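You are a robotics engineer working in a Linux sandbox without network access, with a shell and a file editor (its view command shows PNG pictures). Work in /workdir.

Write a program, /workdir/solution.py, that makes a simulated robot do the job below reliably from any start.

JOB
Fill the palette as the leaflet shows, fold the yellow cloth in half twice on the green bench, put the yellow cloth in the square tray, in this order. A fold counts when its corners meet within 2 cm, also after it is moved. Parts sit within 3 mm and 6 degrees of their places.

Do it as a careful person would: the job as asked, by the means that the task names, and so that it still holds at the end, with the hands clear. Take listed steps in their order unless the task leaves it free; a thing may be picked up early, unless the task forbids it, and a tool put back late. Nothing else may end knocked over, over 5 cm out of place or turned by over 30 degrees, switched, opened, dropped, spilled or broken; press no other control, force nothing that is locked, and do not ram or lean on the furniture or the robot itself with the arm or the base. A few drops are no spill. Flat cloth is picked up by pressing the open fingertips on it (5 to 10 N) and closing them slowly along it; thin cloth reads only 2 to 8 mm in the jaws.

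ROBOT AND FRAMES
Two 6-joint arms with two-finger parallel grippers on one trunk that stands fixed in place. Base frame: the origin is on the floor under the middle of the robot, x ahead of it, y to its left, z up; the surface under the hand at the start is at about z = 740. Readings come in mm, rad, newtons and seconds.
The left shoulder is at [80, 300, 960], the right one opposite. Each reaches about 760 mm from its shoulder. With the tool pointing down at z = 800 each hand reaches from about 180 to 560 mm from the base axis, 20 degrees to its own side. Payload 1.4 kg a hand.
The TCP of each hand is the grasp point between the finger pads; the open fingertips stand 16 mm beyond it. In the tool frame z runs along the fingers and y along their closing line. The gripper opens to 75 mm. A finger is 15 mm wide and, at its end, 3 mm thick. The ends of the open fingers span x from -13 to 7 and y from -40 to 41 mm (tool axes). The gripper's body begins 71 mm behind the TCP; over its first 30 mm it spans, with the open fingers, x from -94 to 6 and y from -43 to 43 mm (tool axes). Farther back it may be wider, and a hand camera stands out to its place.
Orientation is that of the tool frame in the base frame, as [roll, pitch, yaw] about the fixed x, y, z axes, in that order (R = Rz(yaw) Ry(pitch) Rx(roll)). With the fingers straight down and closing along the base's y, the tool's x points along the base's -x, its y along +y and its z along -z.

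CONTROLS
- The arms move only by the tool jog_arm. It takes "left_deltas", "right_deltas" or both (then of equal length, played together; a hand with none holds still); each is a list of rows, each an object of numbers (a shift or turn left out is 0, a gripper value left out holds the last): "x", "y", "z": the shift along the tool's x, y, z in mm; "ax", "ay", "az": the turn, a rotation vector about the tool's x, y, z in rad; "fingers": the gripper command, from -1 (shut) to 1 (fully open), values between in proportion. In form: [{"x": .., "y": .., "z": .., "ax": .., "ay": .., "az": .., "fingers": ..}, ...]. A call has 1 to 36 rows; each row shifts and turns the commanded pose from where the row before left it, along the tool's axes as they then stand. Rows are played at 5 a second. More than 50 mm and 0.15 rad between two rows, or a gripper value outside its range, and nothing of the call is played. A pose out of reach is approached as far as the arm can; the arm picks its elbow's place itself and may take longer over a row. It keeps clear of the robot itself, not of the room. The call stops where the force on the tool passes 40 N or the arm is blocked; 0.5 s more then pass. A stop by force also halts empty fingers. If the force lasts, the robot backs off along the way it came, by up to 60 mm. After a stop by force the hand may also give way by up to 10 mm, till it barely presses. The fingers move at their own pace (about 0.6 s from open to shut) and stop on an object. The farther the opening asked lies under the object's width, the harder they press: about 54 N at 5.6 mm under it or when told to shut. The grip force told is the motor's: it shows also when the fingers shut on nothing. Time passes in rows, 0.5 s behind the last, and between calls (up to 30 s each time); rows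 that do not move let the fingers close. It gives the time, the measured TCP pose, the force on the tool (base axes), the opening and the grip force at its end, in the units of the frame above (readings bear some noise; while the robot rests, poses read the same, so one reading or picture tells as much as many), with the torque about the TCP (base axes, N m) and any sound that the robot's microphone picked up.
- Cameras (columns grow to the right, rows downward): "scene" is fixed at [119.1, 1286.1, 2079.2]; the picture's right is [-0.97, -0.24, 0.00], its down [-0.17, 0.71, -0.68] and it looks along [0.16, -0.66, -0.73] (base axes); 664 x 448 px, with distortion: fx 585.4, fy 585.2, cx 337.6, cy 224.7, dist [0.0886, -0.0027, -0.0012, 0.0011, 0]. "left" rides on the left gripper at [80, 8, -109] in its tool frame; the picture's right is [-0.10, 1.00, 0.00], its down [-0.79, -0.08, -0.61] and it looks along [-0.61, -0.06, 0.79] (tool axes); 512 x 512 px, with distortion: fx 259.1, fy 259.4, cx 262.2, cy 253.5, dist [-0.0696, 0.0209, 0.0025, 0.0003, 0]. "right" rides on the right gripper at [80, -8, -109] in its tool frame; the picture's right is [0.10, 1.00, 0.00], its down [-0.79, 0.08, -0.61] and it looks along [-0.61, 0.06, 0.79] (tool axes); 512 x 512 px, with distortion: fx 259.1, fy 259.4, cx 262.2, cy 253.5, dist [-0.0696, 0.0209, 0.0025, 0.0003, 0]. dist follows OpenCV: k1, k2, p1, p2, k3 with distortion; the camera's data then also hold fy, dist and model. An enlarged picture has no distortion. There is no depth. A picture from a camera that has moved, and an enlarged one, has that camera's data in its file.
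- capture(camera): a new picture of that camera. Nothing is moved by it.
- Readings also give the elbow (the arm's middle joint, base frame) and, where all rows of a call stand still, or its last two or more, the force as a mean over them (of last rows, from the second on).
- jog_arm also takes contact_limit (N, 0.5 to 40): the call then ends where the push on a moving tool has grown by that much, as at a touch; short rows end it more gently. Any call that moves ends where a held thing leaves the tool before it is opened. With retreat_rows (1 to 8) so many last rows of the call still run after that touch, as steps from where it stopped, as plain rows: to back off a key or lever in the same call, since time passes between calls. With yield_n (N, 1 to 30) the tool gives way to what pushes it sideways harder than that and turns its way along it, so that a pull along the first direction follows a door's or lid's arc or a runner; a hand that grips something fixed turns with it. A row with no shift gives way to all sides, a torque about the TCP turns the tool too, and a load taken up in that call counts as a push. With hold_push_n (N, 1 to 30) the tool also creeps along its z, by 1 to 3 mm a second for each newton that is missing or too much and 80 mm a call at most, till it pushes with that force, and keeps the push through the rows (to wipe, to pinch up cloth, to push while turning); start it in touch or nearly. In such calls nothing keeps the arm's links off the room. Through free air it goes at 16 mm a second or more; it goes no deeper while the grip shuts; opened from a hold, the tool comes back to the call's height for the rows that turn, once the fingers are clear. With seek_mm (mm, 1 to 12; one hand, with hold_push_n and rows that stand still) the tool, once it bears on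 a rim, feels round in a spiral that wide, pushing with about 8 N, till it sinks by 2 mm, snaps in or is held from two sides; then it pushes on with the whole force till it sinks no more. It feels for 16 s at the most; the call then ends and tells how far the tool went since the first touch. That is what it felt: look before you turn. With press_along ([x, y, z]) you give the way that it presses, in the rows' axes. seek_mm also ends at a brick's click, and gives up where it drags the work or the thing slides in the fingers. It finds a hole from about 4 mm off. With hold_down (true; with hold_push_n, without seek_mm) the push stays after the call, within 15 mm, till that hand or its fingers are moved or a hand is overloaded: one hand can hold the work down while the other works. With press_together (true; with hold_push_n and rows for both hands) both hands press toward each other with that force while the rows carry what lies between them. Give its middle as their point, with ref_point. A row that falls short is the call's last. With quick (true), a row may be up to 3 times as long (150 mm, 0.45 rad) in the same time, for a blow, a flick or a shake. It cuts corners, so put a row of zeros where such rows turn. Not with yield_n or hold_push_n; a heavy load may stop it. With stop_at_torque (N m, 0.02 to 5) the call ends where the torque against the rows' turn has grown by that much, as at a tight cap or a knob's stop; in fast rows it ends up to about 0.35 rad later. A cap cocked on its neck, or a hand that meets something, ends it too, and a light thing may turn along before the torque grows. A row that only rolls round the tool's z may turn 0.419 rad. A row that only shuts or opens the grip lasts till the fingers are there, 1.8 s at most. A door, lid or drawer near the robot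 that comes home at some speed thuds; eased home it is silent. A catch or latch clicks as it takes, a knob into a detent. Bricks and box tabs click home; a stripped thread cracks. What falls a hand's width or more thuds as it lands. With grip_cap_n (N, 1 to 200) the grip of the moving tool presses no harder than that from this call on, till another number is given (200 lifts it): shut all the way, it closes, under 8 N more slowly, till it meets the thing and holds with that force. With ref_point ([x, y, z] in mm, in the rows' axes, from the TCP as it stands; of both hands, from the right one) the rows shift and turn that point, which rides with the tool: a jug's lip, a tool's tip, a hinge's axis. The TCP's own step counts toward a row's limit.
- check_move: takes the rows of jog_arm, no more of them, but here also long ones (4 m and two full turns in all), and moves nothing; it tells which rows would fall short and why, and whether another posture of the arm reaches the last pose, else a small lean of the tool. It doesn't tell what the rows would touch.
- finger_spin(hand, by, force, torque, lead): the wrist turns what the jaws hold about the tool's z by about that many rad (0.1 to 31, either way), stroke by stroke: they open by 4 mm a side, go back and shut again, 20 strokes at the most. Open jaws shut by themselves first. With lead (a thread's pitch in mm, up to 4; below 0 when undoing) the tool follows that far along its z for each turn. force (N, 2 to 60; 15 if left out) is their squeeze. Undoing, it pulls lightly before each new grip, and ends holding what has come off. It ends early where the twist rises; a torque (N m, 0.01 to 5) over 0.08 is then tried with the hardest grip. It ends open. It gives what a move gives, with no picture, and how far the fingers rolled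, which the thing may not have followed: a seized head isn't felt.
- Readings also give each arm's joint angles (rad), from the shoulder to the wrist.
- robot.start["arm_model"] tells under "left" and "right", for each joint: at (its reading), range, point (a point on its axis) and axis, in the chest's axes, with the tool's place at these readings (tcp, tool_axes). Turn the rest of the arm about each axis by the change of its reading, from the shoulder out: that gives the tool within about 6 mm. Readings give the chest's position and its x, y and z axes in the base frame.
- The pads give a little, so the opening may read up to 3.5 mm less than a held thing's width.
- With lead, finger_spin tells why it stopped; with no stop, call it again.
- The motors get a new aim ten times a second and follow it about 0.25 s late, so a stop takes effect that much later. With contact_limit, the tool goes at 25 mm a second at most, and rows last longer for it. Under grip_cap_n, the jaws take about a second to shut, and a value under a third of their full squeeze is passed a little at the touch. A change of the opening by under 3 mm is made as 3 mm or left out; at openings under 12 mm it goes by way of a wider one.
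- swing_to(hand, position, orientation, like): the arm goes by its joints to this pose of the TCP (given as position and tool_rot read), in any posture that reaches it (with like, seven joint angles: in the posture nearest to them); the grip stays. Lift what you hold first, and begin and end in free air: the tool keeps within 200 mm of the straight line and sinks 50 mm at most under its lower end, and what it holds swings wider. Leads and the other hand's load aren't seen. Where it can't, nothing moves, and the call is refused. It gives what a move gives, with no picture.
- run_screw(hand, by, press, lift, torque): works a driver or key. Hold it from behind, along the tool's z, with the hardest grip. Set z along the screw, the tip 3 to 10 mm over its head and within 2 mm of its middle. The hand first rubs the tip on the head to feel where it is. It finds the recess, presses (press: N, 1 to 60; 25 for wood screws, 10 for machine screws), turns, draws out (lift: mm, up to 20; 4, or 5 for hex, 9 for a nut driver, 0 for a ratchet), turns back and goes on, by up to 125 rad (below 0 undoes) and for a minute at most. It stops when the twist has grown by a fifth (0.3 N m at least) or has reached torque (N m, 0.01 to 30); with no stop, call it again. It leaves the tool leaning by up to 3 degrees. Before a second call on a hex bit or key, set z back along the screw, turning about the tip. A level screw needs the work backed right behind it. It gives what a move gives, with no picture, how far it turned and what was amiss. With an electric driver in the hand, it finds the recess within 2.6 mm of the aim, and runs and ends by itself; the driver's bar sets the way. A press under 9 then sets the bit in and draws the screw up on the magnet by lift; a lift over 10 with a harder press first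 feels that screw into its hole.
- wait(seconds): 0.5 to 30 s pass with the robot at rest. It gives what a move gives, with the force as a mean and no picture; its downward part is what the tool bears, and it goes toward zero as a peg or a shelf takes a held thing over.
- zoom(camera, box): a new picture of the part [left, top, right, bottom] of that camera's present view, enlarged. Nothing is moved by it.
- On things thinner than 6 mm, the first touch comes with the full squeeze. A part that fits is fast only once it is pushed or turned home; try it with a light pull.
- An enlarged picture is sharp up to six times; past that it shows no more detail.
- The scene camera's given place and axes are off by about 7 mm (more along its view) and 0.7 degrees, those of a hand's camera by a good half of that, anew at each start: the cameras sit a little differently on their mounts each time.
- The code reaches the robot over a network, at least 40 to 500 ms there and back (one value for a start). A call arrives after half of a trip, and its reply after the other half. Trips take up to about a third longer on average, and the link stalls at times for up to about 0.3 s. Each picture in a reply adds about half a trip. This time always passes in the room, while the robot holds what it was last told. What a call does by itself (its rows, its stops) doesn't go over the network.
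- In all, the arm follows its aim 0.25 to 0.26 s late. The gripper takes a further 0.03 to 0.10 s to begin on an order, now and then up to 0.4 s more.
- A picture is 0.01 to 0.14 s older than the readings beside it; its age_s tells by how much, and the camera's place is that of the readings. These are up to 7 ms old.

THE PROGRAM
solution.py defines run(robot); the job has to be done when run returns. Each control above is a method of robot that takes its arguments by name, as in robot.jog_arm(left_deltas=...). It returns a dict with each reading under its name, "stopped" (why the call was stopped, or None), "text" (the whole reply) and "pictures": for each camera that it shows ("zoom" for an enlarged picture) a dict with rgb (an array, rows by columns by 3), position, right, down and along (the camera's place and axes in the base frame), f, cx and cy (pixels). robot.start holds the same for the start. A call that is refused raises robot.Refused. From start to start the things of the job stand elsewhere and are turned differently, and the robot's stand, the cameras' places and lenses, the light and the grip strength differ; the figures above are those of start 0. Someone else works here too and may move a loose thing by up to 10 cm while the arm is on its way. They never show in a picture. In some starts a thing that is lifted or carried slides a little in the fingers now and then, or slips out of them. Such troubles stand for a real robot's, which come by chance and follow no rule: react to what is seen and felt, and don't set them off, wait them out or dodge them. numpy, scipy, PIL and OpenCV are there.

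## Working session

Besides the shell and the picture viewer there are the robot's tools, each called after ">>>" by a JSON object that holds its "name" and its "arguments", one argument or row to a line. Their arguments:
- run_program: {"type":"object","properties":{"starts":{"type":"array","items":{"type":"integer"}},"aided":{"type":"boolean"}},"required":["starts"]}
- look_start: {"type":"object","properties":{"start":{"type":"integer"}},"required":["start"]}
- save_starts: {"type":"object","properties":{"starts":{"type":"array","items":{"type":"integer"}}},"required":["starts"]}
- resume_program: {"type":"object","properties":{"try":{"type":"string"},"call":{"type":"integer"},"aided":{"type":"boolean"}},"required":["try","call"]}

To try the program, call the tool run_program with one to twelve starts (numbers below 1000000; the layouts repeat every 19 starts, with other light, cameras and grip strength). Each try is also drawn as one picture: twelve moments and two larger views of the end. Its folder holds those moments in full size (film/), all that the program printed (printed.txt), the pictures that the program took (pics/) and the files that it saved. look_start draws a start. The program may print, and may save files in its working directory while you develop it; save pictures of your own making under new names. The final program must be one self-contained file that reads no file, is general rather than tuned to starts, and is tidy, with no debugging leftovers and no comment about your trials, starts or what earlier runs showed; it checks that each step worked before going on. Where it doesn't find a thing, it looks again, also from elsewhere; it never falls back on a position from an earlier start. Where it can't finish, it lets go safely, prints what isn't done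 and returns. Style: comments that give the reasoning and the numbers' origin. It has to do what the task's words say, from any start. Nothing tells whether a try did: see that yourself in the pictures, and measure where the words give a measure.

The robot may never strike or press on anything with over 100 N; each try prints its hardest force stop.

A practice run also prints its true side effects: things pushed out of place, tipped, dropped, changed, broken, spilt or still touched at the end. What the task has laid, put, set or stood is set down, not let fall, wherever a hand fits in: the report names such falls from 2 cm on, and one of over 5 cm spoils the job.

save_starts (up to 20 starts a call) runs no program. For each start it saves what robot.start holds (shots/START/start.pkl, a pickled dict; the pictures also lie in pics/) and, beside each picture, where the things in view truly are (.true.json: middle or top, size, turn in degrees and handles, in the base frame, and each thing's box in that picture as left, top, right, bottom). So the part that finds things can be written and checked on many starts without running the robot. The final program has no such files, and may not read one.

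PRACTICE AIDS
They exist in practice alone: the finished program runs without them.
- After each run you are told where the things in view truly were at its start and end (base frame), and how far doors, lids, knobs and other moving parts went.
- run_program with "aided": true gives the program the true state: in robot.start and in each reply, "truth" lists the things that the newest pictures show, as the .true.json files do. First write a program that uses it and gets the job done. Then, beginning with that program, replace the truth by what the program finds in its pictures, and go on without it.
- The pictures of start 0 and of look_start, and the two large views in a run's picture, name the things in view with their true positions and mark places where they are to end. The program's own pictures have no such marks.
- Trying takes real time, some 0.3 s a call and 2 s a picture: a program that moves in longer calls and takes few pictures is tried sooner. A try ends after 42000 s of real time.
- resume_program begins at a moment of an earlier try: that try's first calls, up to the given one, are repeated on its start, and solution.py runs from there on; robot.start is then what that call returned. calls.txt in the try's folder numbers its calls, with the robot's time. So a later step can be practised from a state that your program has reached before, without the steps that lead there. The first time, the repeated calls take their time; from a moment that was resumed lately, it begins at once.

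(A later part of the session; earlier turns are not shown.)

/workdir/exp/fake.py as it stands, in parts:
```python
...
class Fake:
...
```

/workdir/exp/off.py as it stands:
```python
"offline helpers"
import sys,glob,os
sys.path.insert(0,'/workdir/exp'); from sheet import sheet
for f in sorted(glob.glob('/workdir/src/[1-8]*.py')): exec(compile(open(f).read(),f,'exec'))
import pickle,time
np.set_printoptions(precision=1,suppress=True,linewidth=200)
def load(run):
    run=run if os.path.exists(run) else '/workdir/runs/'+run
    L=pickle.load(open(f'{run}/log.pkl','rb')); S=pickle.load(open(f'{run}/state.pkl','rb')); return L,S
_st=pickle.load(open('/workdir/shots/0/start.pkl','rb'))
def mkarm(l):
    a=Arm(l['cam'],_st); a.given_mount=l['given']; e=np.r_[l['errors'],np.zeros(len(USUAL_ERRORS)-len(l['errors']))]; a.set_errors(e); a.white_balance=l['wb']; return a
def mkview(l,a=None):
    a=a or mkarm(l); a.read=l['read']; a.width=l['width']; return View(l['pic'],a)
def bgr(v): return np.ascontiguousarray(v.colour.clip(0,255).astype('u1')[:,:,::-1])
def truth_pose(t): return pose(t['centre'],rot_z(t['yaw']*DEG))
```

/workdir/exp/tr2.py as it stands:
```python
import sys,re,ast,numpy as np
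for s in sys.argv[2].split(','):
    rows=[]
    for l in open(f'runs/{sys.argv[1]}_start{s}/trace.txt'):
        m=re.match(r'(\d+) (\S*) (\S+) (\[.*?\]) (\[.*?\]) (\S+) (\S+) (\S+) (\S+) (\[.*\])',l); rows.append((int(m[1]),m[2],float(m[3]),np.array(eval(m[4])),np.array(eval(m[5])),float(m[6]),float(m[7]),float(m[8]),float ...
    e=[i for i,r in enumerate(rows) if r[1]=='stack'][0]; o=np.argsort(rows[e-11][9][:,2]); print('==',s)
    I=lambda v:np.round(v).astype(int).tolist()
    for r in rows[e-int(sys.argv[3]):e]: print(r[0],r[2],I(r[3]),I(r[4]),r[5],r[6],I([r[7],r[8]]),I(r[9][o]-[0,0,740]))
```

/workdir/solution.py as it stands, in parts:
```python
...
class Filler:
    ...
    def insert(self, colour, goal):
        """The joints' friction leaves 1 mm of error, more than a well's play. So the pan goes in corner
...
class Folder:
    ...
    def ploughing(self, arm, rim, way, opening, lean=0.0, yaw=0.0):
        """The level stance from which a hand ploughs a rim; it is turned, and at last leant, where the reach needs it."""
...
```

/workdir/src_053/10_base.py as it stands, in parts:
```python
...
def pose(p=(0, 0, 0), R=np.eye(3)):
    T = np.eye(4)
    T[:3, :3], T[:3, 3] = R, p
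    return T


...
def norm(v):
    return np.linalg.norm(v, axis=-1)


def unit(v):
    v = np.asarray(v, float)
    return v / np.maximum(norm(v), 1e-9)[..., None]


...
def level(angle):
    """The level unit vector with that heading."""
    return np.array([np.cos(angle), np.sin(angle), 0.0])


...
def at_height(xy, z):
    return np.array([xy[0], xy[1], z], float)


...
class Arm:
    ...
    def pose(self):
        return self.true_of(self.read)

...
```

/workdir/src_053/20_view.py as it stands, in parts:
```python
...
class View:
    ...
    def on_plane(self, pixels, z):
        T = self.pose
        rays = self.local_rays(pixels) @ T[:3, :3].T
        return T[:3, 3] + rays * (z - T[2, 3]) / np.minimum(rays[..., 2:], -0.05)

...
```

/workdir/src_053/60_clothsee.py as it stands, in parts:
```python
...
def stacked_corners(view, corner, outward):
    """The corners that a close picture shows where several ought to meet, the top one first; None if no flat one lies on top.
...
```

```bash
cd /workdir; python3 exp/tr2.py 053 2,21,28,38,44 12 | cut -c1-150; grep -h -A1 "^  over L1 [^|]*$" runs/053_start{2,21,28,38,44,6,9,47}/notes.txt | grep tips | sed 's/array//g' | cut -c1-150
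```

```text
== 2
206 305.7 [315, 176, 798] [396, 148, 809] 2.9 2.3 [1, 0] [[280, 218, 6], [284, 226, 12], [292, 172, 51], [285, 173, 63]]
208 307.9 [320, 206, 768] [402, 177, 785] 2.9 2.3 [1, 0] [[284, 232, 5], [289, 241, 11], [298, 203, 21], [291, 202, 36]]
209 308.8 [317, 207, 768] [403, 177, 784] 2.9 2.3 [1, 0] [[283, 233, 3], [288, 242, 9], [295, 204, 20], [289, 203, 34]]
210 309.7 [315, 207, 766] [403, 177, 784] 2.9 2.3 [0, -2] [[282, 233, 1], [287, 242, 7], [293, 204, 19], [287, 203, 33]]
211 310.9 [315, 207, 766] [402, 177, 784] 2.9 2.3 [0, 0] [[282, 233, 1], [286, 242, 7], [293, 204, 19], [287, 203, 33]]
212 312.1 [315, 207, 766] [402, 177, 784] 2.9 2.3 [1, 0] [[282, 233, 1], [286, 242, 7], [293, 204, 19], [287, 203, 33]]
214 313.8 [304, 206, 768] [412, 184, 794] 2.9 22.3 [0, -2] [[271, 233, 5], [276, 242, 12], [282, 203, 21], [276, 204, 35]]
215 316.3 [304, 206, 768] [401, 72, 878] 2.9 22.3 [1, 0] [[271, 233, 5], [276, 242, 12], [282, 203, 21], [276, 204, 35]]
216 317.7 [297, 203, 769] [401, 73, 878] 16.8 22.3 [-2, 0] [[269, 233, 1], [273, 242, 7], [277, 200, 18], [280, 211, 41]]
217 320.3 [305, 249, 824] [401, 73, 878] 16.8 22.3 [0, 0] [[268, 233, 1], [273, 243, 5], [275, 228, 28], [284, 244, 11]]
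218 321.5 [305, 249, 825] [401, 72, 878] 16.8 22.3 [0, 0] [[268, 233, 1], [273, 243, 5], [275, 228, 28], [284, 244, 11]]
220 322.6 [305, 249, 854] [400, 71, 888] 16.8 22.3 [0, -1] [[268, 233, 1], [273, 243, 5], [275, 228, 28], [284, 244, 11]]
== 21
206 290.0 [312, 170, 798] [391, 143, 807] 3.1 2.3 [1, -1] [[271, 218, 6], [276, 223, 8], [287, 163, 55], [286, 172, 57]]
207 291.2 [312, 170, 798] [391, 143, 807] 3.1 2.3 [0, -1] [[271, 218, 6], [276, 223, 8], [287, 163, 55], [286, 172, 57]]
209 293.1 [313, 209, 768] [393, 178, 785] 3.1 2.3 [2, 0] [[270, 220, 5], [275, 225, 8], [289, 203, 23], [288, 215, 21]]
210 293.9 [313, 209, 768] [395, 179, 787] 3.1 2.3 [3, 0] [[270, 220, 5], [275, 225, 8], [289, 204, 23], [288, 215, 21]]
211 294.8 [307, 209, 768] [399, 181, 788] 3.1 2.3 [1, 0] [[265, 221, 6], [269, 226, 8], [283, 204, 23], [283, 215, 21]]
212 296.0 [307, 209, 768] [399, 181, 788] 3.1 2.3 [3, -1] [[265, 221, 6], [269, 226, 8], [283, 204, 23], [283, 215, 21]]
214 297.4 [290, 211, 768] [421, 184, 799] 3.1 22.4 [1, 1] [[245, 223, 6], [249, 228, 9], [266, 206, 24], [265, 218, 22]]
215 299.8 [290, 211, 768] [401, 76, 881] 3.1 22.4 [1, 0] [[245, 223, 6], [249, 228, 9], [265, 206, 24], [265, 218, 22]]
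216 301.2 [282, 207, 768] [401, 76, 881] 16.9 22.4 [-1, 0] [[239, 218, 6], [243, 224, 9], [258, 210, 25], [254, 214, 26]]
217 303.8 [290, 254, 823] [401, 76, 881] 16.9 22.4 [1, -1] [[239, 219, 1], [242, 224, 1], [254, 216, 12], [252, 229, 11]]
218 304.9 [290, 254, 823] [401, 76, 881] 16.9 22.4 [0, -1] [[239, 219, 1], [242, 224, 1], [254, 216, 12], [252, 229, 11]]
220 306.0 [290, 254, 855] [399, 74, 887] 16.9 22.4 [-1, -1] [[239, 219, 1], [242, 224, 1], [254, 216, 12], [252, 229, 11]]
== 28
202 307.6 [308, 162, 792] [394, 122, 808] 2.9 2.4 [1, 1] [[271, 210, 5], [274, 216, 8], [289, 160, 51], [285, 168, 52]]
203 308.9 [308, 162, 792] [394, 122, 808] 2.9 2.4 [0, 1] [[271, 210, 5], [274, 216, 8], [289, 160, 51], [285, 168, 52]]
205 311.2 [305, 199, 764] [394, 158, 781] 2.9 2.4 [3, -1] [[269, 215, 5], [272, 220, 9], [289, 197, 23], [284, 205, 22]]
206 312.2 [304, 198, 763] [396, 157, 778] 2.9 2.4 [3, 0] [[269, 215, 5], [272, 221, 9], [288, 197, 22], [284, 205, 21]]
207 313.4 [304, 199, 763] [396, 156, 781] 2.9 2.4 [3, 0] [[269, 215, 5], [272, 221, 9], [288, 198, 21], [284, 205, 20]]
208 314.7 [304, 199, 763] [396, 157, 781] 2.9 2.4 [3, -2] [[269, 215, 5], [272, 221, 9], [288, 198, 22], [284, 205, 21]]
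210 316.7 [287, 201, 760] [411, 162, 790] 2.9 21.6 [2, -1] [[266, 220, 1], [267, 225, 5], [271, 200, 20], [267, 207, 16]]
211 319.3 [287, 201, 760] [401, 56, 881] 2.9 21.6 [3, -1] [[266, 220, 1], [267, 226, 5], [271, 200, 20], [267, 207, 16]]
212 320.8 [281, 196, 762] [401, 56, 880] 16.7 21.6 [1, 0] [[259, 217, 1], [261, 222, 8], [271, 201, 21], [256, 203, 16]]
213 323.5 [280, 246, 812] [401, 56, 880] 16.9 21.6 [-1, -1] [[257, 220, 1], [258, 225, 5], [261, 206, 15], [248, 204, 3]]
214 324.8 [280, 246, 812] [401, 56, 880] 16.9 21.6 [0, 0] [[257, 220, 1], [258, 225, 5], [261, 206, 15], [248, 204, 3]]
216 326.3 [282, 247, 848] [399, 54, 888] 16.9 21.6 [-1, -1] [[257, 220, 1], [258, 225, 5], [261, 206, 15], [248, 204, 3]]
== 38
198 270.8 [311, 139, 791] [409, 98, 806] 2.6 2.8 [0, 1] [[285, 197, 1], [286, 201, 3], [286, 134, 57], [281, 139, 61]]
200 272.5 [315, 182, 759] [414, 138, 783] 2.6 2.8 [0, 1] [[285, 198, 1], [285, 203, 3], [298, 179, 31], [291, 178, 32]]
201 273.4 [315, 183, 759] [416, 136, 779] 2.6 2.8 [-1, -1] [[285, 198, 1], [285, 203, 3], [299, 180, 32], [291, 179, 33]]
202 274.2 [313, 184, 758] [414, 136, 781] 2.6 2.8 [0, 0] [[284, 198, 1], [285, 203, 3], [298, 182, 31], [290, 180, 32]]
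203 275.3 [314, 185, 758] [414, 136, 781] 2.6 2.8 [2, 0] [[284, 198, 1], [285, 203, 3], [298, 182, 31], [290, 180, 32]]
204 276.4 [314, 185, 758] [414, 136, 781] 2.6 2.8 [2, 0] [[284, 198, 1], [285, 203, 3], [298, 182, 31], [290, 180, 32]]
206 277.6 [307, 185, 758] [423, 140, 789] 2.6 21.6 [0, 0] [[282, 198, 1], [282, 203, 3], [289, 182, 31], [284, 181, 33]]
207 280.1 [304, 185, 758] [417, 33, 876] 2.6 21.6 [1, -1] [[281, 198, 1], [281, 203, 3], [285, 181, 30], [281, 181, 33]]
208 281.1 [301, 182, 760] [416, 33, 876] 16.6 21.6 [-1, 0] [[279, 198, 1], [279, 202, 3], [276, 186, 35], [274, 196, 25]]
209 283.5 [300, 230, 812] [416, 33, 876] 16.6 21.6 [0, -1] [[279, 198, 1], [278, 202, 2], [269, 197, 13], [269, 204, 9]]
210 284.6 [300, 230, 812] [416, 33, 876] 16.6 21.6 [-1, 0] [[279, 198, 1], [278, 202, 2], [269, 197, 13], [269, 204, 9]]
212 285.5 [301, 230, 844] [414, 32, 885] 16.6 21.6 [-1, 0] [[279, 198, 1], [278, 202, 2], [269, 197, 13], [269, 204, 9]]
== 44
245 347.4 [304, 188, 766] [393, 152, 798] 2.9 2.6 [2, -2] [[271, 202, 1], [272, 209, 3], [282, 193, 26], [285, 188, 25]]
246 348.2 [302, 188, 765] [394, 152, 794] 2.9 2.6 [2, 1] [[270, 200, 2], [272, 208, 4], [281, 194, 24], [283, 188, 24]]
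247 349.0 [302, 188, 765] [396, 151, 794] 2.9 2.6 [2, 0] [[271, 199, 2], [272, 206, 4], [280, 194, 24], [282, 187, 24]]
248 350.1 [301, 188, 765] [395, 151, 793] 2.9 2.6 [1, 0] [[271, 199, 2], [272, 206, 5], [280, 194, 24], [283, 187, 24]]
249 351.2 [301, 188, 765] [395, 151, 793] 2.9 2.6 [1, -1] [[271, 199, 2], [272, 206, 5], [280, 194, 24], [283, 187, 24]]
250 352.3 [301, 188, 765] [395, 151, 793] 2.9 2.6 [1, 0] [[271, 199, 2], [272, 206, 5], [280, 194, 24], [283, 187, 24]]
252 353.7 [292, 187, 765] [406, 155, 799] 2.9 21.6 [1, -1] [[261, 198, 1], [261, 205, 3], [270, 195, 25], [273, 188, 25]]
253 356.1 [292, 188, 765] [394, 45, 888] 2.9 21.6 [-1, 0] [[260, 198, 1], [261, 205, 3], [270, 195, 25], [273, 188, 25]]
254 356.9 [286, 184, 768] [394, 46, 888] 16.9 21.6 [0, 0] [[260, 197, 1], [261, 205, 3], [263, 193, 25], [269, 190, 25]]
255 359.3 [292, 232, 818] [394, 46, 888] 16.9 21.6 [0, 0] [[260, 197, 1], [260, 205, 3], [260, 202, 8], [268, 196, 11]]
256 360.4 [292, 232, 818] [394, 45, 888] 16.9 21.6 [0, -1] [[260, 197, 1], [260, 205, 3], [260, 202, 8], [268, 196, 11]]
258 361.3 [292, 233, 850] [393, 44, 898] 16.9 21.6 [-1, -1] [[260, 197, 1], [260, 205, 3], [260, 202, 8], [268, 196, 11]]
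   tips [([311.6, 196.8, 754.2]), ([406.1, 174.8, 762. ])] pitch -0.72 0.64
   tips [([318.3, 175.3, 754.6]), ([407.2, 160.8, 763.4])] pitch -0.72 0.64
   tips [([303.5, 198.4, 755.4]), ([401.8, 179.3, 766.2])] pitch -0.72 0.65
   tips [([304.9, 190.4, 756.7]), ([397.5, 171.1, 762.6])] pitch -0.73 0.64
   tips [([303.2, 207.2, 753. ]), ([403.1, 187.3, 765.4])] pitch -0.72 0.64
   tips [([315.2, 175. , 754.7]), ([409.8, 154.5, 763.7])] pitch -0.72 0.64
   tips [([302.3, 178.8, 754.7]), ([397.6, 158.2, 764.3])] pitch -0.72 0.64
   tips [([300.6, 173.7, 754.8]), ([397.3, 163.5, 763.5])] pitch -0.72 0.64
   tips [([314.5, 178.9, 753.7]), ([410.3, 153.7, 763.6])] pitch -0.72 0.64
   tips [([306.9, 195.2, 754. ]), ([409. , 178.1, 764.9])] pitch -0.72 0.64
   tips [([306. , 199.5, 754.6]), ([404.3, 180.9, 766. ])] pitch -0.72 0.64
```

```bash
cd /workdir; python3 - <<'E'
import re,numpy as np
for s in (19,6,9,2,21,14,28,38,44,47):
    rows=[]
    for l in open(f'runs/053_start{s}/trace.txt'):
        m=re.match(r'(\d+) (\S*) (\S+) (\[.*?\]) (\[.*?\]) (\S+) (\S+) (\S+) (\S+) (\[.*\])',l); rows.append((int(m[1]),m[2],float(m[3]),np.array(eval(m[4])),np.array(eval(m[5])),float(m[6]),float(m[7])))
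    e=[i for i,r in enumerate(rows) if r[1]=='stack'][0]; out=[]; last=None
    for r in rows[e-24:e-4]:
        if r[6]<25 and r[5]<6:
            d=np.round(r[4]-r[3]).astype(int)
            if last is None or abs(d-last).max()>1: out.append(f"{d[0]},{d[1]},{d[2]}{'o' if r[6]>10 else ''}")
            last=d
    print(s,' | '.join(out))
E
grep -h "PLOUGH right" runs/053_start{19,6,9,2,21,14,28,38,44,47}/notes.txt | grep " 38 w" | cut -c1-130
```

```text
19 103,-34,-17 | 102,-33,-9 | 111,-13,8 | 106,-43,17 | 106,-48,25 | 108,-47,24 | 117,-41,33o | 108,-150,116o
6 78,-32,-22 | 78,-30,-17 | 93,-16,16 | 91,-37,22 | 90,-39,31 | 94,-40,31 | 107,-36,38o | 95,-144,124o
9 77,-42,-23 | 76,-41,-17 | 91,-20,11 | 98,-39,13 | 98,-41,23 | 102,-41,20 | 106,-34,28o | 103,-143,114o
2 65,-41,-25 | 64,-41,-18 | 82,-18,6 | 80,-28,10 | 82,-28,11 | 83,-29,17 | 86,-30,16 | 88,-30,17 | 108,-22,26o | 97,-134,110o
21 64,-25,-25 | 62,-25,-18 | 79,-5,8 | 78,-26,9 | 80,-31,17 | 82,-30,19 | 92,-28,21 | 131,-27,31o | 111,-135,113o
14 90,16,-24 | 89,16,-17 | 91,28,-1 | 100,-16,17 | 99,-25,22 | 101,-27,17 | 102,-26,19 | 117,-24,23o | 111,-131,113o
28 68,-33,-20 | 67,-33,-13 | 83,-12,12 | 86,-40,16 | 89,-40,17 | 92,-41,15 | 92,-42,18 | 124,-39,30o | 114,-145,120o
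38 84,-30,-17 | 82,-30,-9 | 97,-11,10 | 99,-41,14 | 99,-45,24 | 101,-47,20 | 101,-48,23 | 116,-45,31o | 112,-153,118o
44 74,-30,-24 | 72,-31,-18 | 90,-12,16 | 88,-35,21 | 90,-35,32 | 92,-36,30 | 94,-37,29 | 114,-32,34o | 102,-142,123o
47 78,-40,-22 | 76,-40,-16 | 93,-21,12 | 93,-39,13 | 94,-42,23 | 96,-43,22 | 98,-42,22 | 110,-34,29o | 101,-142,115o
  PLOUGH right 38 w 2.5 down [ 2.   3.  -0.7] slid [ 1.  19.2  0.1] lean 0.2 -0.02 [[8, 1, 0], [9, 1, 1], [1, 0, 2], [0, 1, 0]] co
  PLOUGH right 38 w 2.7 down [ 2.6  2.2 -2.2] slid [ 0.1 16.9 -0.3] lean 0.2 -0.05 [[2, 0, -1], [3, 0, 0], [0, 1, 0], [0, 1, 0]] c
  PLOUGH right 38 w 3.7 down [3.2 2.5 2. ] slid [ 1.6 17.5 -0.1] lean 0.2 -0.03 [[5, 0, 0], [5, 0, 0], [0, 0, 0], [0, 0, 0]] corne
  PLOUGH right 38 w 2.3 down [3.3 3.8 0.1] slid [-0.4 18.2 -0.5] lean 0.2 -0.04 [[4, 1, 1], [4, 0, 1], [1, -1, 0], [0, 1, 0]] corn
  PLOUGH right 38 w 2.1 down [ 2.6  2.6 -0.2] slid [-1.6 21.2 -0.2] lean 0.2 0.04 [[2, 1, -1], [2, 2, -1], [1, 0, -1], [0, 0, 0]] 
  PLOUGH right 38 w 2.6 down [ 1.8  2.6 -0.3] slid [-0.  19.8 -0.5] lean 0.2 -0.02 [[0, 0, 0], [0, 0, 0], [0, 1, 0], [0, 0, 1]] co
  PLOUGH right 38 w 3.8 down [ 1.4  5.4 -0.9] slid [-2.2 16.6  0.7] lean 0.2 0.0 [[1, 1, 0], [2, 1, 0], [0, -1, 1], [0, 0, 1]] cor
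  PLOUGH right 38 w 2.4 down [1.7 2.5 1. ] slid [-0.9 20.1  0.2] lean 0.2 0.0 [[0, 0, -1], [0, 0, 0], [0, 0, 1], [0, 0, 0]] corner
  PLOUGH right 38 w 2.2 down [1.6 3.1 0.5] slid [ 1.8 18.2  0. ] lean 0.2 -0.06 [[1, 1, 0], [2, 1, -1], [0, 0, 0], [-1, 0, 0]] cor
  PLOUGH right 38 w 2.8 down [ 2.8  3.3 -0.2] slid [ 0.6 18.9 -0.1] lean 0.2 -0.01 [[4, 1, 0], [5, 0, 0], [0, -1, 1], [0, 0, 0]] c
  PLOUGH right 38 w 2.7 down [ 1.6  3.  -1.6] slid [ 0.6 18.9 -0.3] lean 0.2 -0.06 [[0, 0, 0], [1, 1, 0], [-1, 0, 0], [0, 0, 0]] c
  PLOUGH right 38 w 2.9 down [ 3.2  3.6 -2. ] slid [-0.6 18.   0. ] lean 0.2 0.05 [[5, 1, 0], [6, 1, -1], [0, 0, 0], [0, 0, 0]] co
  PLOUGH right 38 w 2.6 down [2.  2.7 1. ] slid [ 0.5 18.   0.1] lean 0.2 -0.03 [[4, 0, 0], [4, 0, 0], [0, -1, 1], [0, 0, 0]] corn
```

```bash
cd /workdir; cat exp/v4.py; cat exp/vset.py | head -40; timeout 500 python3 exp/v4.py check1,intray 2>&1 | cut -c1-160 | tail -60
```

```text
exec(open('/workdir/exp/off.py').read())
rows=pickle.load(open('/tmp/rows.pkl','rb')); res=[]
for f,t,d,_ in rows:
    if t not in sys.argv[1].split(',') or d>70 or f.split('/')[-1][:3]=='044' and t=='stack': continue
    l=pickle.load(open(f,'rb')); v=mkview(l); C=np.array(l['truth']['yellow cloth']['own_corners']); mid=v.on_plane(np.array([256.,256.]),745)
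    n=4 if t!='check1' else 2; C=C[np.argsort(norm(C-mid))[:n]]; c=C.mean(0); m=np.array(l['truth']['yellow cloth']['centre']); outward=level(np.pi*0.75*np.sign(c[1]-m[1]))
    P=stacked_corners(v,at_height(c,745),outward); ray=unit(c-v.pose[:3,3])
    w=lambda P:norm((P-np.outer(P@ray,ray))[:,None]-(P-np.outer(P@ray,ray))).max()
    res.append((d,w(C),99 if P is None else w(P)))
print(' '.join('%.0f/%.0f/%.0f'%r for r in sorted(res)))
"vset.py FIRSTRUN LASTRUN: appends the inspection pictures of runs to v/set/"
exec(open('/workdir/exp/off.py').read())
os.makedirs('/workdir/v/set',exist_ok=True); n=0
class Jpg:
    def __init__(s,a): s.b=cv2.imencode('.jpg',np.ascontiguousarray(a),[cv2.IMWRITE_JPEG_QUALITY,98,cv2.IMWRITE_JPEG_SAMPLING_FACTOR,cv2.IMWRITE_JPEG_SAMPLING_FACTOR_444])[1]
    def __reduce__(s): return cv2.imdecode,(s.b,1)
for d in sorted(glob.glob('/workdir/runs/0[4-9][0-9]_start*')):
    if not int(sys.argv[1])<=int(os.path.basename(d)[:3])<=int(sys.argv[2]) or not os.path.exists(d+'/log.pkl'): continue
    try: L=pickle.load(open(d+'/log.pkl','rb'))
    except Exception as e: continue
    for i,l in enumerate(L):
        if l['tag'].rstrip('0123456789_') in('check','stack','intray') and l['cam']!='scene' and l['pic']['f']>500:
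            l=dict(l,run=os.path.basename(d),i=i,truth={k:v for k,v in l['truth'].items() if k in('yellow cloth','square tray')}); l['pic']=dict(l['pic'],rgb=Jpg(l['pic']['rgb']))
            pickle.dump(l,open(f"/workdir/v/set/{l['run']}_{i:03d}.pkl",'wb')); n+=1
print(n)
2/2/6 2/2/4 2/2/9 2/2/25 3/3/3 3/3/2 5/5/21 5/5/12 5/5/3 5/5/1 5/4/9 5/5/6 5/5/51 5/5/47 5/5/18 5/5/18 6/5/4 6/6/5 6/4/5 6/5/6 6/5/5 6/5/12 6/6/23 6/6/21 7/4/79
```

```bash
cd /workdir; cat > exp/v5.py <<'E'
"verifier on v/set: v5.py TAGS [first run]"
exec(open('/workdir/exp/off.py').read())
res={}
for f in sorted(glob.glob('/workdir/v/set/*.pkl')):
    if int(os.path.basename(f)[:3])<int((sys.argv+[0])[2]): continue
    l=pickle.load(open(f,'rb')); t=l['tag']
    if t not in sys.argv[1].split(','): continue
    v=mkview(l); C=np.array(l['truth']['yellow cloth']['own_corners']); mid=v.on_plane(np.array([256.,256.]),745)
    C=C[np.argsort(norm(C-mid))[:2 if t=='check1' else 4]]; c=C.mean(0); m=np.array(l['truth']['yellow cloth']['centre']); outward=level(np.pi*0.75*np.sign(c[1]-m[1])); d=norm(C[:,None]-C).max()
    if d>80: continue
    P=stacked_corners(v,at_height(c,745),outward); ray=unit(c-v.pose[:3,3])
    w=lambda P:norm((P-np.outer(P@ray,ray))[:,None]-(P-np.outer(P@ray,ray))).max()
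    res.setdefault((t,round(d),l['run'],l['cam']),[]).append('%d:%.0f'%(l['i'],99 if P is None else w(P)))
for k in sorted(res): print(k[0],k[1],k[2][:3]+'_'+k[2][9:],k[3][0],*res[k],end=' | ')
E
ls v/set | wc -l; timeout 550 python3 exp/v5.py check1,intray 50
```

```text
403
check1 2 051_25 l 28:4 29:6 | check1 5 051_19 r 30:21 31:12 | check1 6 051_10 r 38:23 39:21 | check1 7 050_10 r 30:12 31:15 | check1 7 051_7 l 36:79 37:62 | check1 8 050_28 r 32:29 33:21 | check1 8 051_6 l 28:1 29:1 | check1 9 050_28 l 30:1 31:0 | check1 9 051_14 r 32:27 33:25 | check1 9 051_9 r 32:27 33:18 | check1 10 050_2 l 28:27 29:20 | check1 10 050_2 r 30:31 31:22 | check1 10 050_6 l 28:5 29:2 | check1 10 050_9 r 30:22 31:12 | check1 10 051_19 l 28:22 29:17 | check1 10 051_21 l 28:28 29:26 | check1 11 050_19 l 28:1 29:0 | check1 11 051_14 l 30:6 31:5 | check1 11 051_28 r 32:20 33:12 | check1 12 050_21 l 28:27 29:26 | check1 12 050_25 l 28:9 29:0 | check1 12 050_25 r 30:11 31:12 | check1 12 051_21 r 30:28 31:20 | check1 12 051_25 r 30:30 31:44 | check1 13 050_10 l 28:15 29:17 | check1 13 050_14 l 31:7 32:2 | check1 13 050_6 r 30:28 31:23 | check1 13 050_9 l 28:27 29:26 | check1 13 051_28 l 30:1 31:0 | check1 14 050_21 r 30:24 31:20 | check1 16 050_14 l 29:16 30:7 | check1 16 050_14 r 33:15 34:16 | check1 16 051_2 r 32:19 33:19 34:18 35:18 | check1 16 051_6 r 30:18 31:16 32:18 33:16 | check1 16 051_7 l 34:51 35:49 | check1 17 050_28 l 28:22 29:21 | check1 18 051_2 l 28:16 29:16 | check1 19 051_10 l 34:15 35:14 | check1 19 051_14 l 28:48 29:47 | check1 20 050_14 r 35:20 36:19 | check1 21 050_19 r 30:21 31:19 32:20 33:20 | check1 21 051_28 l 28:16 29:14 | check1 23 051_10 l 36:19 37:17 | check1 23 051_2 l 30:18 31:18 | check1 24 051_9 l 28:18 29:16 30:16 31:9 | check1 67 051_7 r 38:84 39:49 40:79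 41:49 | intray 37 050_19 r 58:33 59:34 60:35 | intray 42 050_6 r 56:38 57:38 58:37 | intray 47 051_14 l 59:1 60:12 | intray 49 050_21 r 56:70 57:13 58:13 | 
```

```bash
cd /workdir; python3 - <<'E'
import pickle,cv2,numpy as np
L=pickle.load(open('exp/lay.pkl','rb'))
for n in (4,8,12,18,0):
    t=L[n] if isinstance(L[n],dict) else {x['name']:x for x in L[n]}
    print(n,[(k,[round(x) for x in v['centre']],[round(x) for x in v.get('size',[])],v.get('yaw')) for k,v in t.items() if 'paint' not in k and 'centre' in v])
im=[cv2.imread(f'shots/{n}/pics/000_scene.png') for n in (4,8,12,18)]
im=[cv2.resize(i[60:330,130:560],None,fx=1.6,fy=1.6) for i in im]
cv2.imwrite('v/a.png',np.vstack([np.hstack(im[:2]),np.hstack(im[2:])]))
E
```

```text
4 [('china palette', [256, 243, 748], [200, 120, 16], -97.0), ('yellow cloth', [333, -68, 763], [], None), ('square tray', [307, -304, 755], [220, 220, 30], -88.0), ('pan board', [415, 280, 744], [240, 140, 9], -90.0), ('palette leaflet', [724, 217, 873], [420, 193, 265], -77.0)]
8 [('china palette', [255, 270, 748], [200, 120, 16], -90.0), ('yellow cloth', [355, -61, 761], [], None), ('square tray', [298, -308, 755], [220, 220, 30], -89.0), ('pan board', [415, 280, 744], [240, 140, 9], -90.0), ('palette leaflet', [731, 235, 873], [420, 193, 265], -99.0)]
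12 [('china palette', [255, 270, 748], [200, 120, 16], -90.0), ('yellow cloth', [399, -57, 758], [], None), ('square tray', [292, -349, 755], [220, 220, 30], -83.0), ('pan board', [415, 280, 744], [240, 140, 9], -90.0), ('palette leaflet', [733, 258, 873], [420, 193, 265], -91.0), ('blue t-shirt', [531, 788, 772], [], None)]
18 [('china palette', [355, 256, 748], [200, 120, 16], -82.0), ('yellow cloth', [439, 12, 759], [], None), ('square tray', [397, -210, 755], [220, 220, 30], -78.0), ('pan board', [515, 330, 744], [240, 140, 9], -90.0)]
0 [('china palette', [254, 324, 748], [200, 120, 16], -87.0), ('yellow cloth', [393, 13, 759], [], None), ('square tray', [305, -291, 755], [220, 220, 30], -82.0), ('pan board', [415, 330, 744], [240, 140, 9], -90.0)]
```

View /workdir/v/a.png

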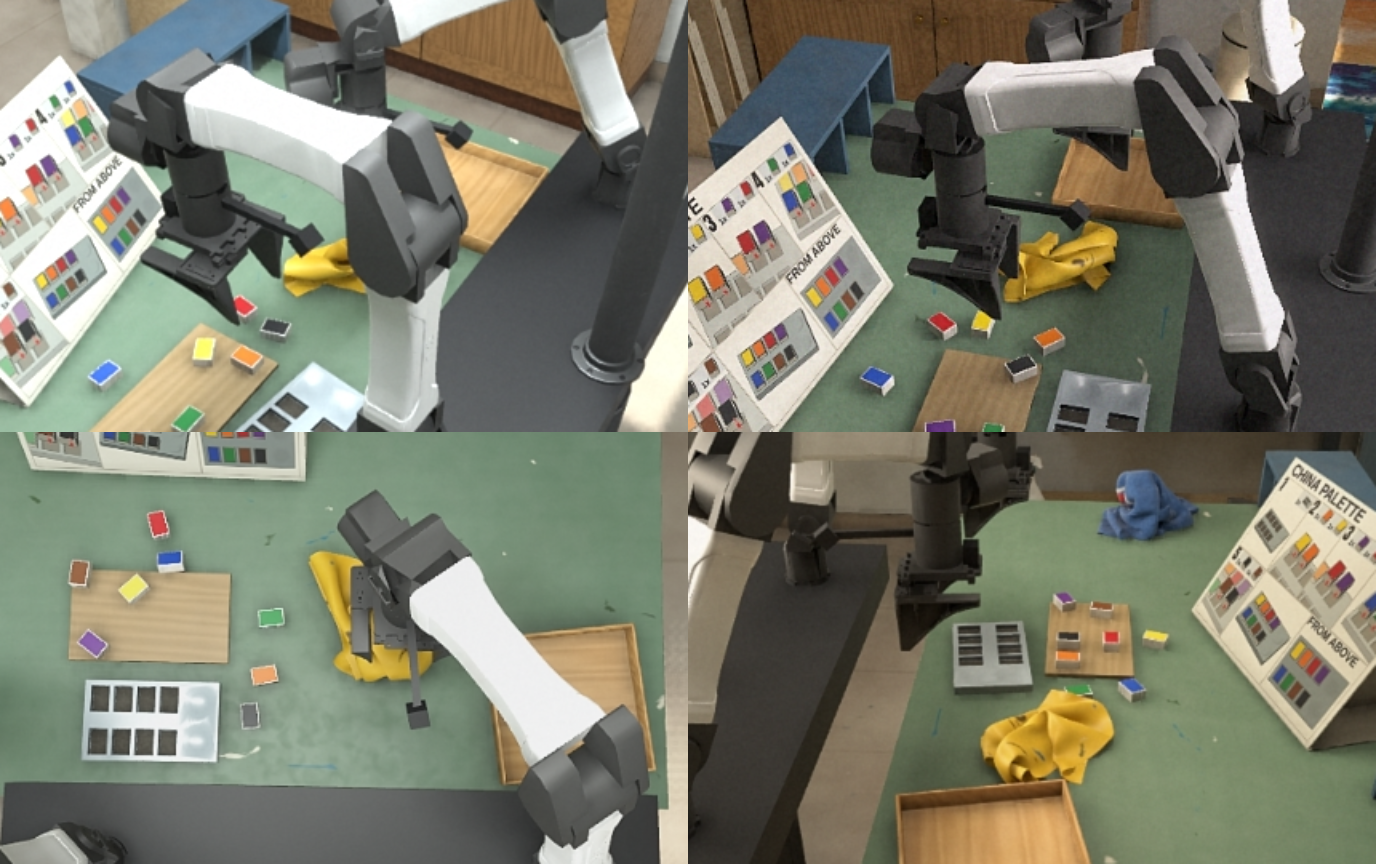

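```bash
cd /workdir; python3 - <<'E'
exec(open('/workdir/exp/off.py').read())
import itertools
sys.path.insert(0,'exp')
from fake import *
G={}; os.makedirs('/tmp/f/099_start4',exist_ok=True); os.chdir('/tmp/f/099_start4'); exec(compile(open('/workdir/solution.py').read(),'solution.py','exec'),G)
fk=Fake(4,G); rig,pal=G['setup'](fk); F=G['Folder'](rig,pal)
class B:
    far=np.full(500,800.); grid=G['Bench'].grid; has_room=G['Bench'].has_room; allows=G['Bench'].allows
F.bench=B()
for x in (270,285,300,315):
    out=[]
    for y in (-130,-140,-150,-160,-170,-180,-190):
        try: T=F.ploughing(rig.left,np.array([x,y,740.]),np.array([0,1.,0]),36); out.append('%d: %.2f/%.1f'%(y,np.arccos(-T[2,2]),G['yaw_of'](T)))
        except Exception as e: out.append('%d: -'%y)
    print(x,*out)
E
grep -h "PLOUGH left" runs/05[0-3]_start*/notes.txt | grep -v "lean 0.0" | cut -c1-220 | head; grep -n "def parked" -A6 src/30_calib.py; grep -n "PALETTE_HALF\b.*=\|PALETTE_TOP.*=" src/*.py
```

```text
270 -130: 0.00/0.0 -140: 0.00/0.0 -150: - -160: - -170: - -180: - -190: -
285 -130: 0.00/0.0 -140: 0.05/0.0 -150: 0.00/0.4 -160: - -170: - -180: - -190: -
300 -130: 0.00/0.1 -140: 0.10/0.0 -150: 0.20/0.0 -160: 0.20/-0.4 -170: 0.25/-0.4 -180: 0.30/-0.5 -190: -
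315 -130: 0.10/0.0 -140: 0.15/0.0 -150: 0.25/0.0 -160: 0.30/-0.1 -170: 0.35/-0.1 -180: 0.35/-0.3 -190: 0.40/-0.3
  PLOUGH left 44 w 7.6 down [ 1.1 -1.   5.7] slid [-2.2  6.6 -0.6] lean 0.17 -0.19 [[1, -1, 0], [0, -1, 1], [4, 0, -1], [-1, -1, 0]] corner [ 19.7 -32. ] held [[134, 129, 57], [153, 86, 58]]
  PLOUGH left 36 w 2.2 down [-1.1 -2.5  3.4] slid [-17.6   1.2   0.9] lean 0.3 [[10, 1, 1], [7, 2, -1], [16, -4, -2], [16, -3, 0]]
  PLOUGH left 36 w 2.3 down [-0.4 -1.   4.5] slid [-15.9  -0.5   0.5] lean 0.3 [[5, 2, 0], [5, 1, 2], [2, 0, 0], [3, 0, 0]]
  PLOUGH left 36 w 6.3 down [-3.2 -1.4  5.3] slid [-8.4 -1.8  1.8] lean 0.3 [[1, 1, 0], [1, 0, 0], [1, 0, 0], [2, 0, 0]]
  PLOUGH left 36 w 2.2 down [-1.3 -1.   4.6] slid [-15.   -2.4   1.1] lean 0.3 [[5, 3, -1], [7, 3, 0], [8, -1, 0], [9, -1, 0]]
  PLOUGH left 34 w 6.5 down [ 1.2  6.2 13.7] slid [  2.7   4.2 -11.1] lean 0.17 -0.03 [[4, 2, 0], [5, 1, 1], [7, 6, 2], [5, 1, -1]] corner [ 24.8 -25.5] held [[172, 92, 44], [150, 69, 31]]
  PLOUGH left 40 w 2.5 down [ 4.   3.8 10.3] slid [ 5.4  8.5 -7.2] lean 0.17 -0.34 [[4, -1, 0], [4, -1, 0], [11, 1, 1], [10, 2, 4]] corner [ 12.8 -35.8] held [[162, 100, 53], [167, 71, 39]]
  PLOUGH left 40 w 4.2 down [-3.8  4.   4.2] slid [3.9 9.1 0.3] lean 0.17 -0.1 [[2, 0, 0], [3, 0, 0], [5, 2, 1], [5, 0, 0]] corner [ 27.5 -31. ] held [[153, 99, 59], [139, 88, 45]]
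  PLOUGH left 40 w 3.3 down [1.2 1.8 4.6] slid [ 8.  21.8  3. ] lean 0.17 -0.22 [[-3, -1, -1], [-3, -1, -1], [-1, -1, -1], [-2, -1, 0]] corner [ 19.7 -31.4] held [[165, 55, 58], [157, 62, 40]]
  PLOUGH left 40 w 4.0 down [1.  7.2 4.7] slid [-4.4  5.9  0.1] lean 0.17 -0.28 [[0, -1, 0], [0, 0, 0], [0, 0, 0], [-1, 0, 0]] corner [ 17.6 -38.1] held [[155, 86, 52], [152, 73, 47]]
195:def parked(arm):
196-    """A pose out to the arm's own side, where it is in no picture's and no move's way."""
197-    return pose([230, arm.side * 520, 1000], hand_down(arm.side * 0.6))
198-
199-
200-def first_sighting(rig):
201-    """Looks down on the bench from one place after another, till the palette shows."""
src/30_calib.py:7:PALETTE_HALF, PALETTE_TOP = (100.0, 60.0), BENCH + 16
src/30_calib.py:68:        dark = np.any([within(x, y, np.add(PALETTE_HALF, 10)) & ~body] + [w for i, w in enumerate(wells) if i not in filled], axis=0)
src/30_calib.py:79:    return fit_palette(view, shifted(guess, UP * PALETTE_TOP), filled, rough=True) if score > 0.15 else None
```

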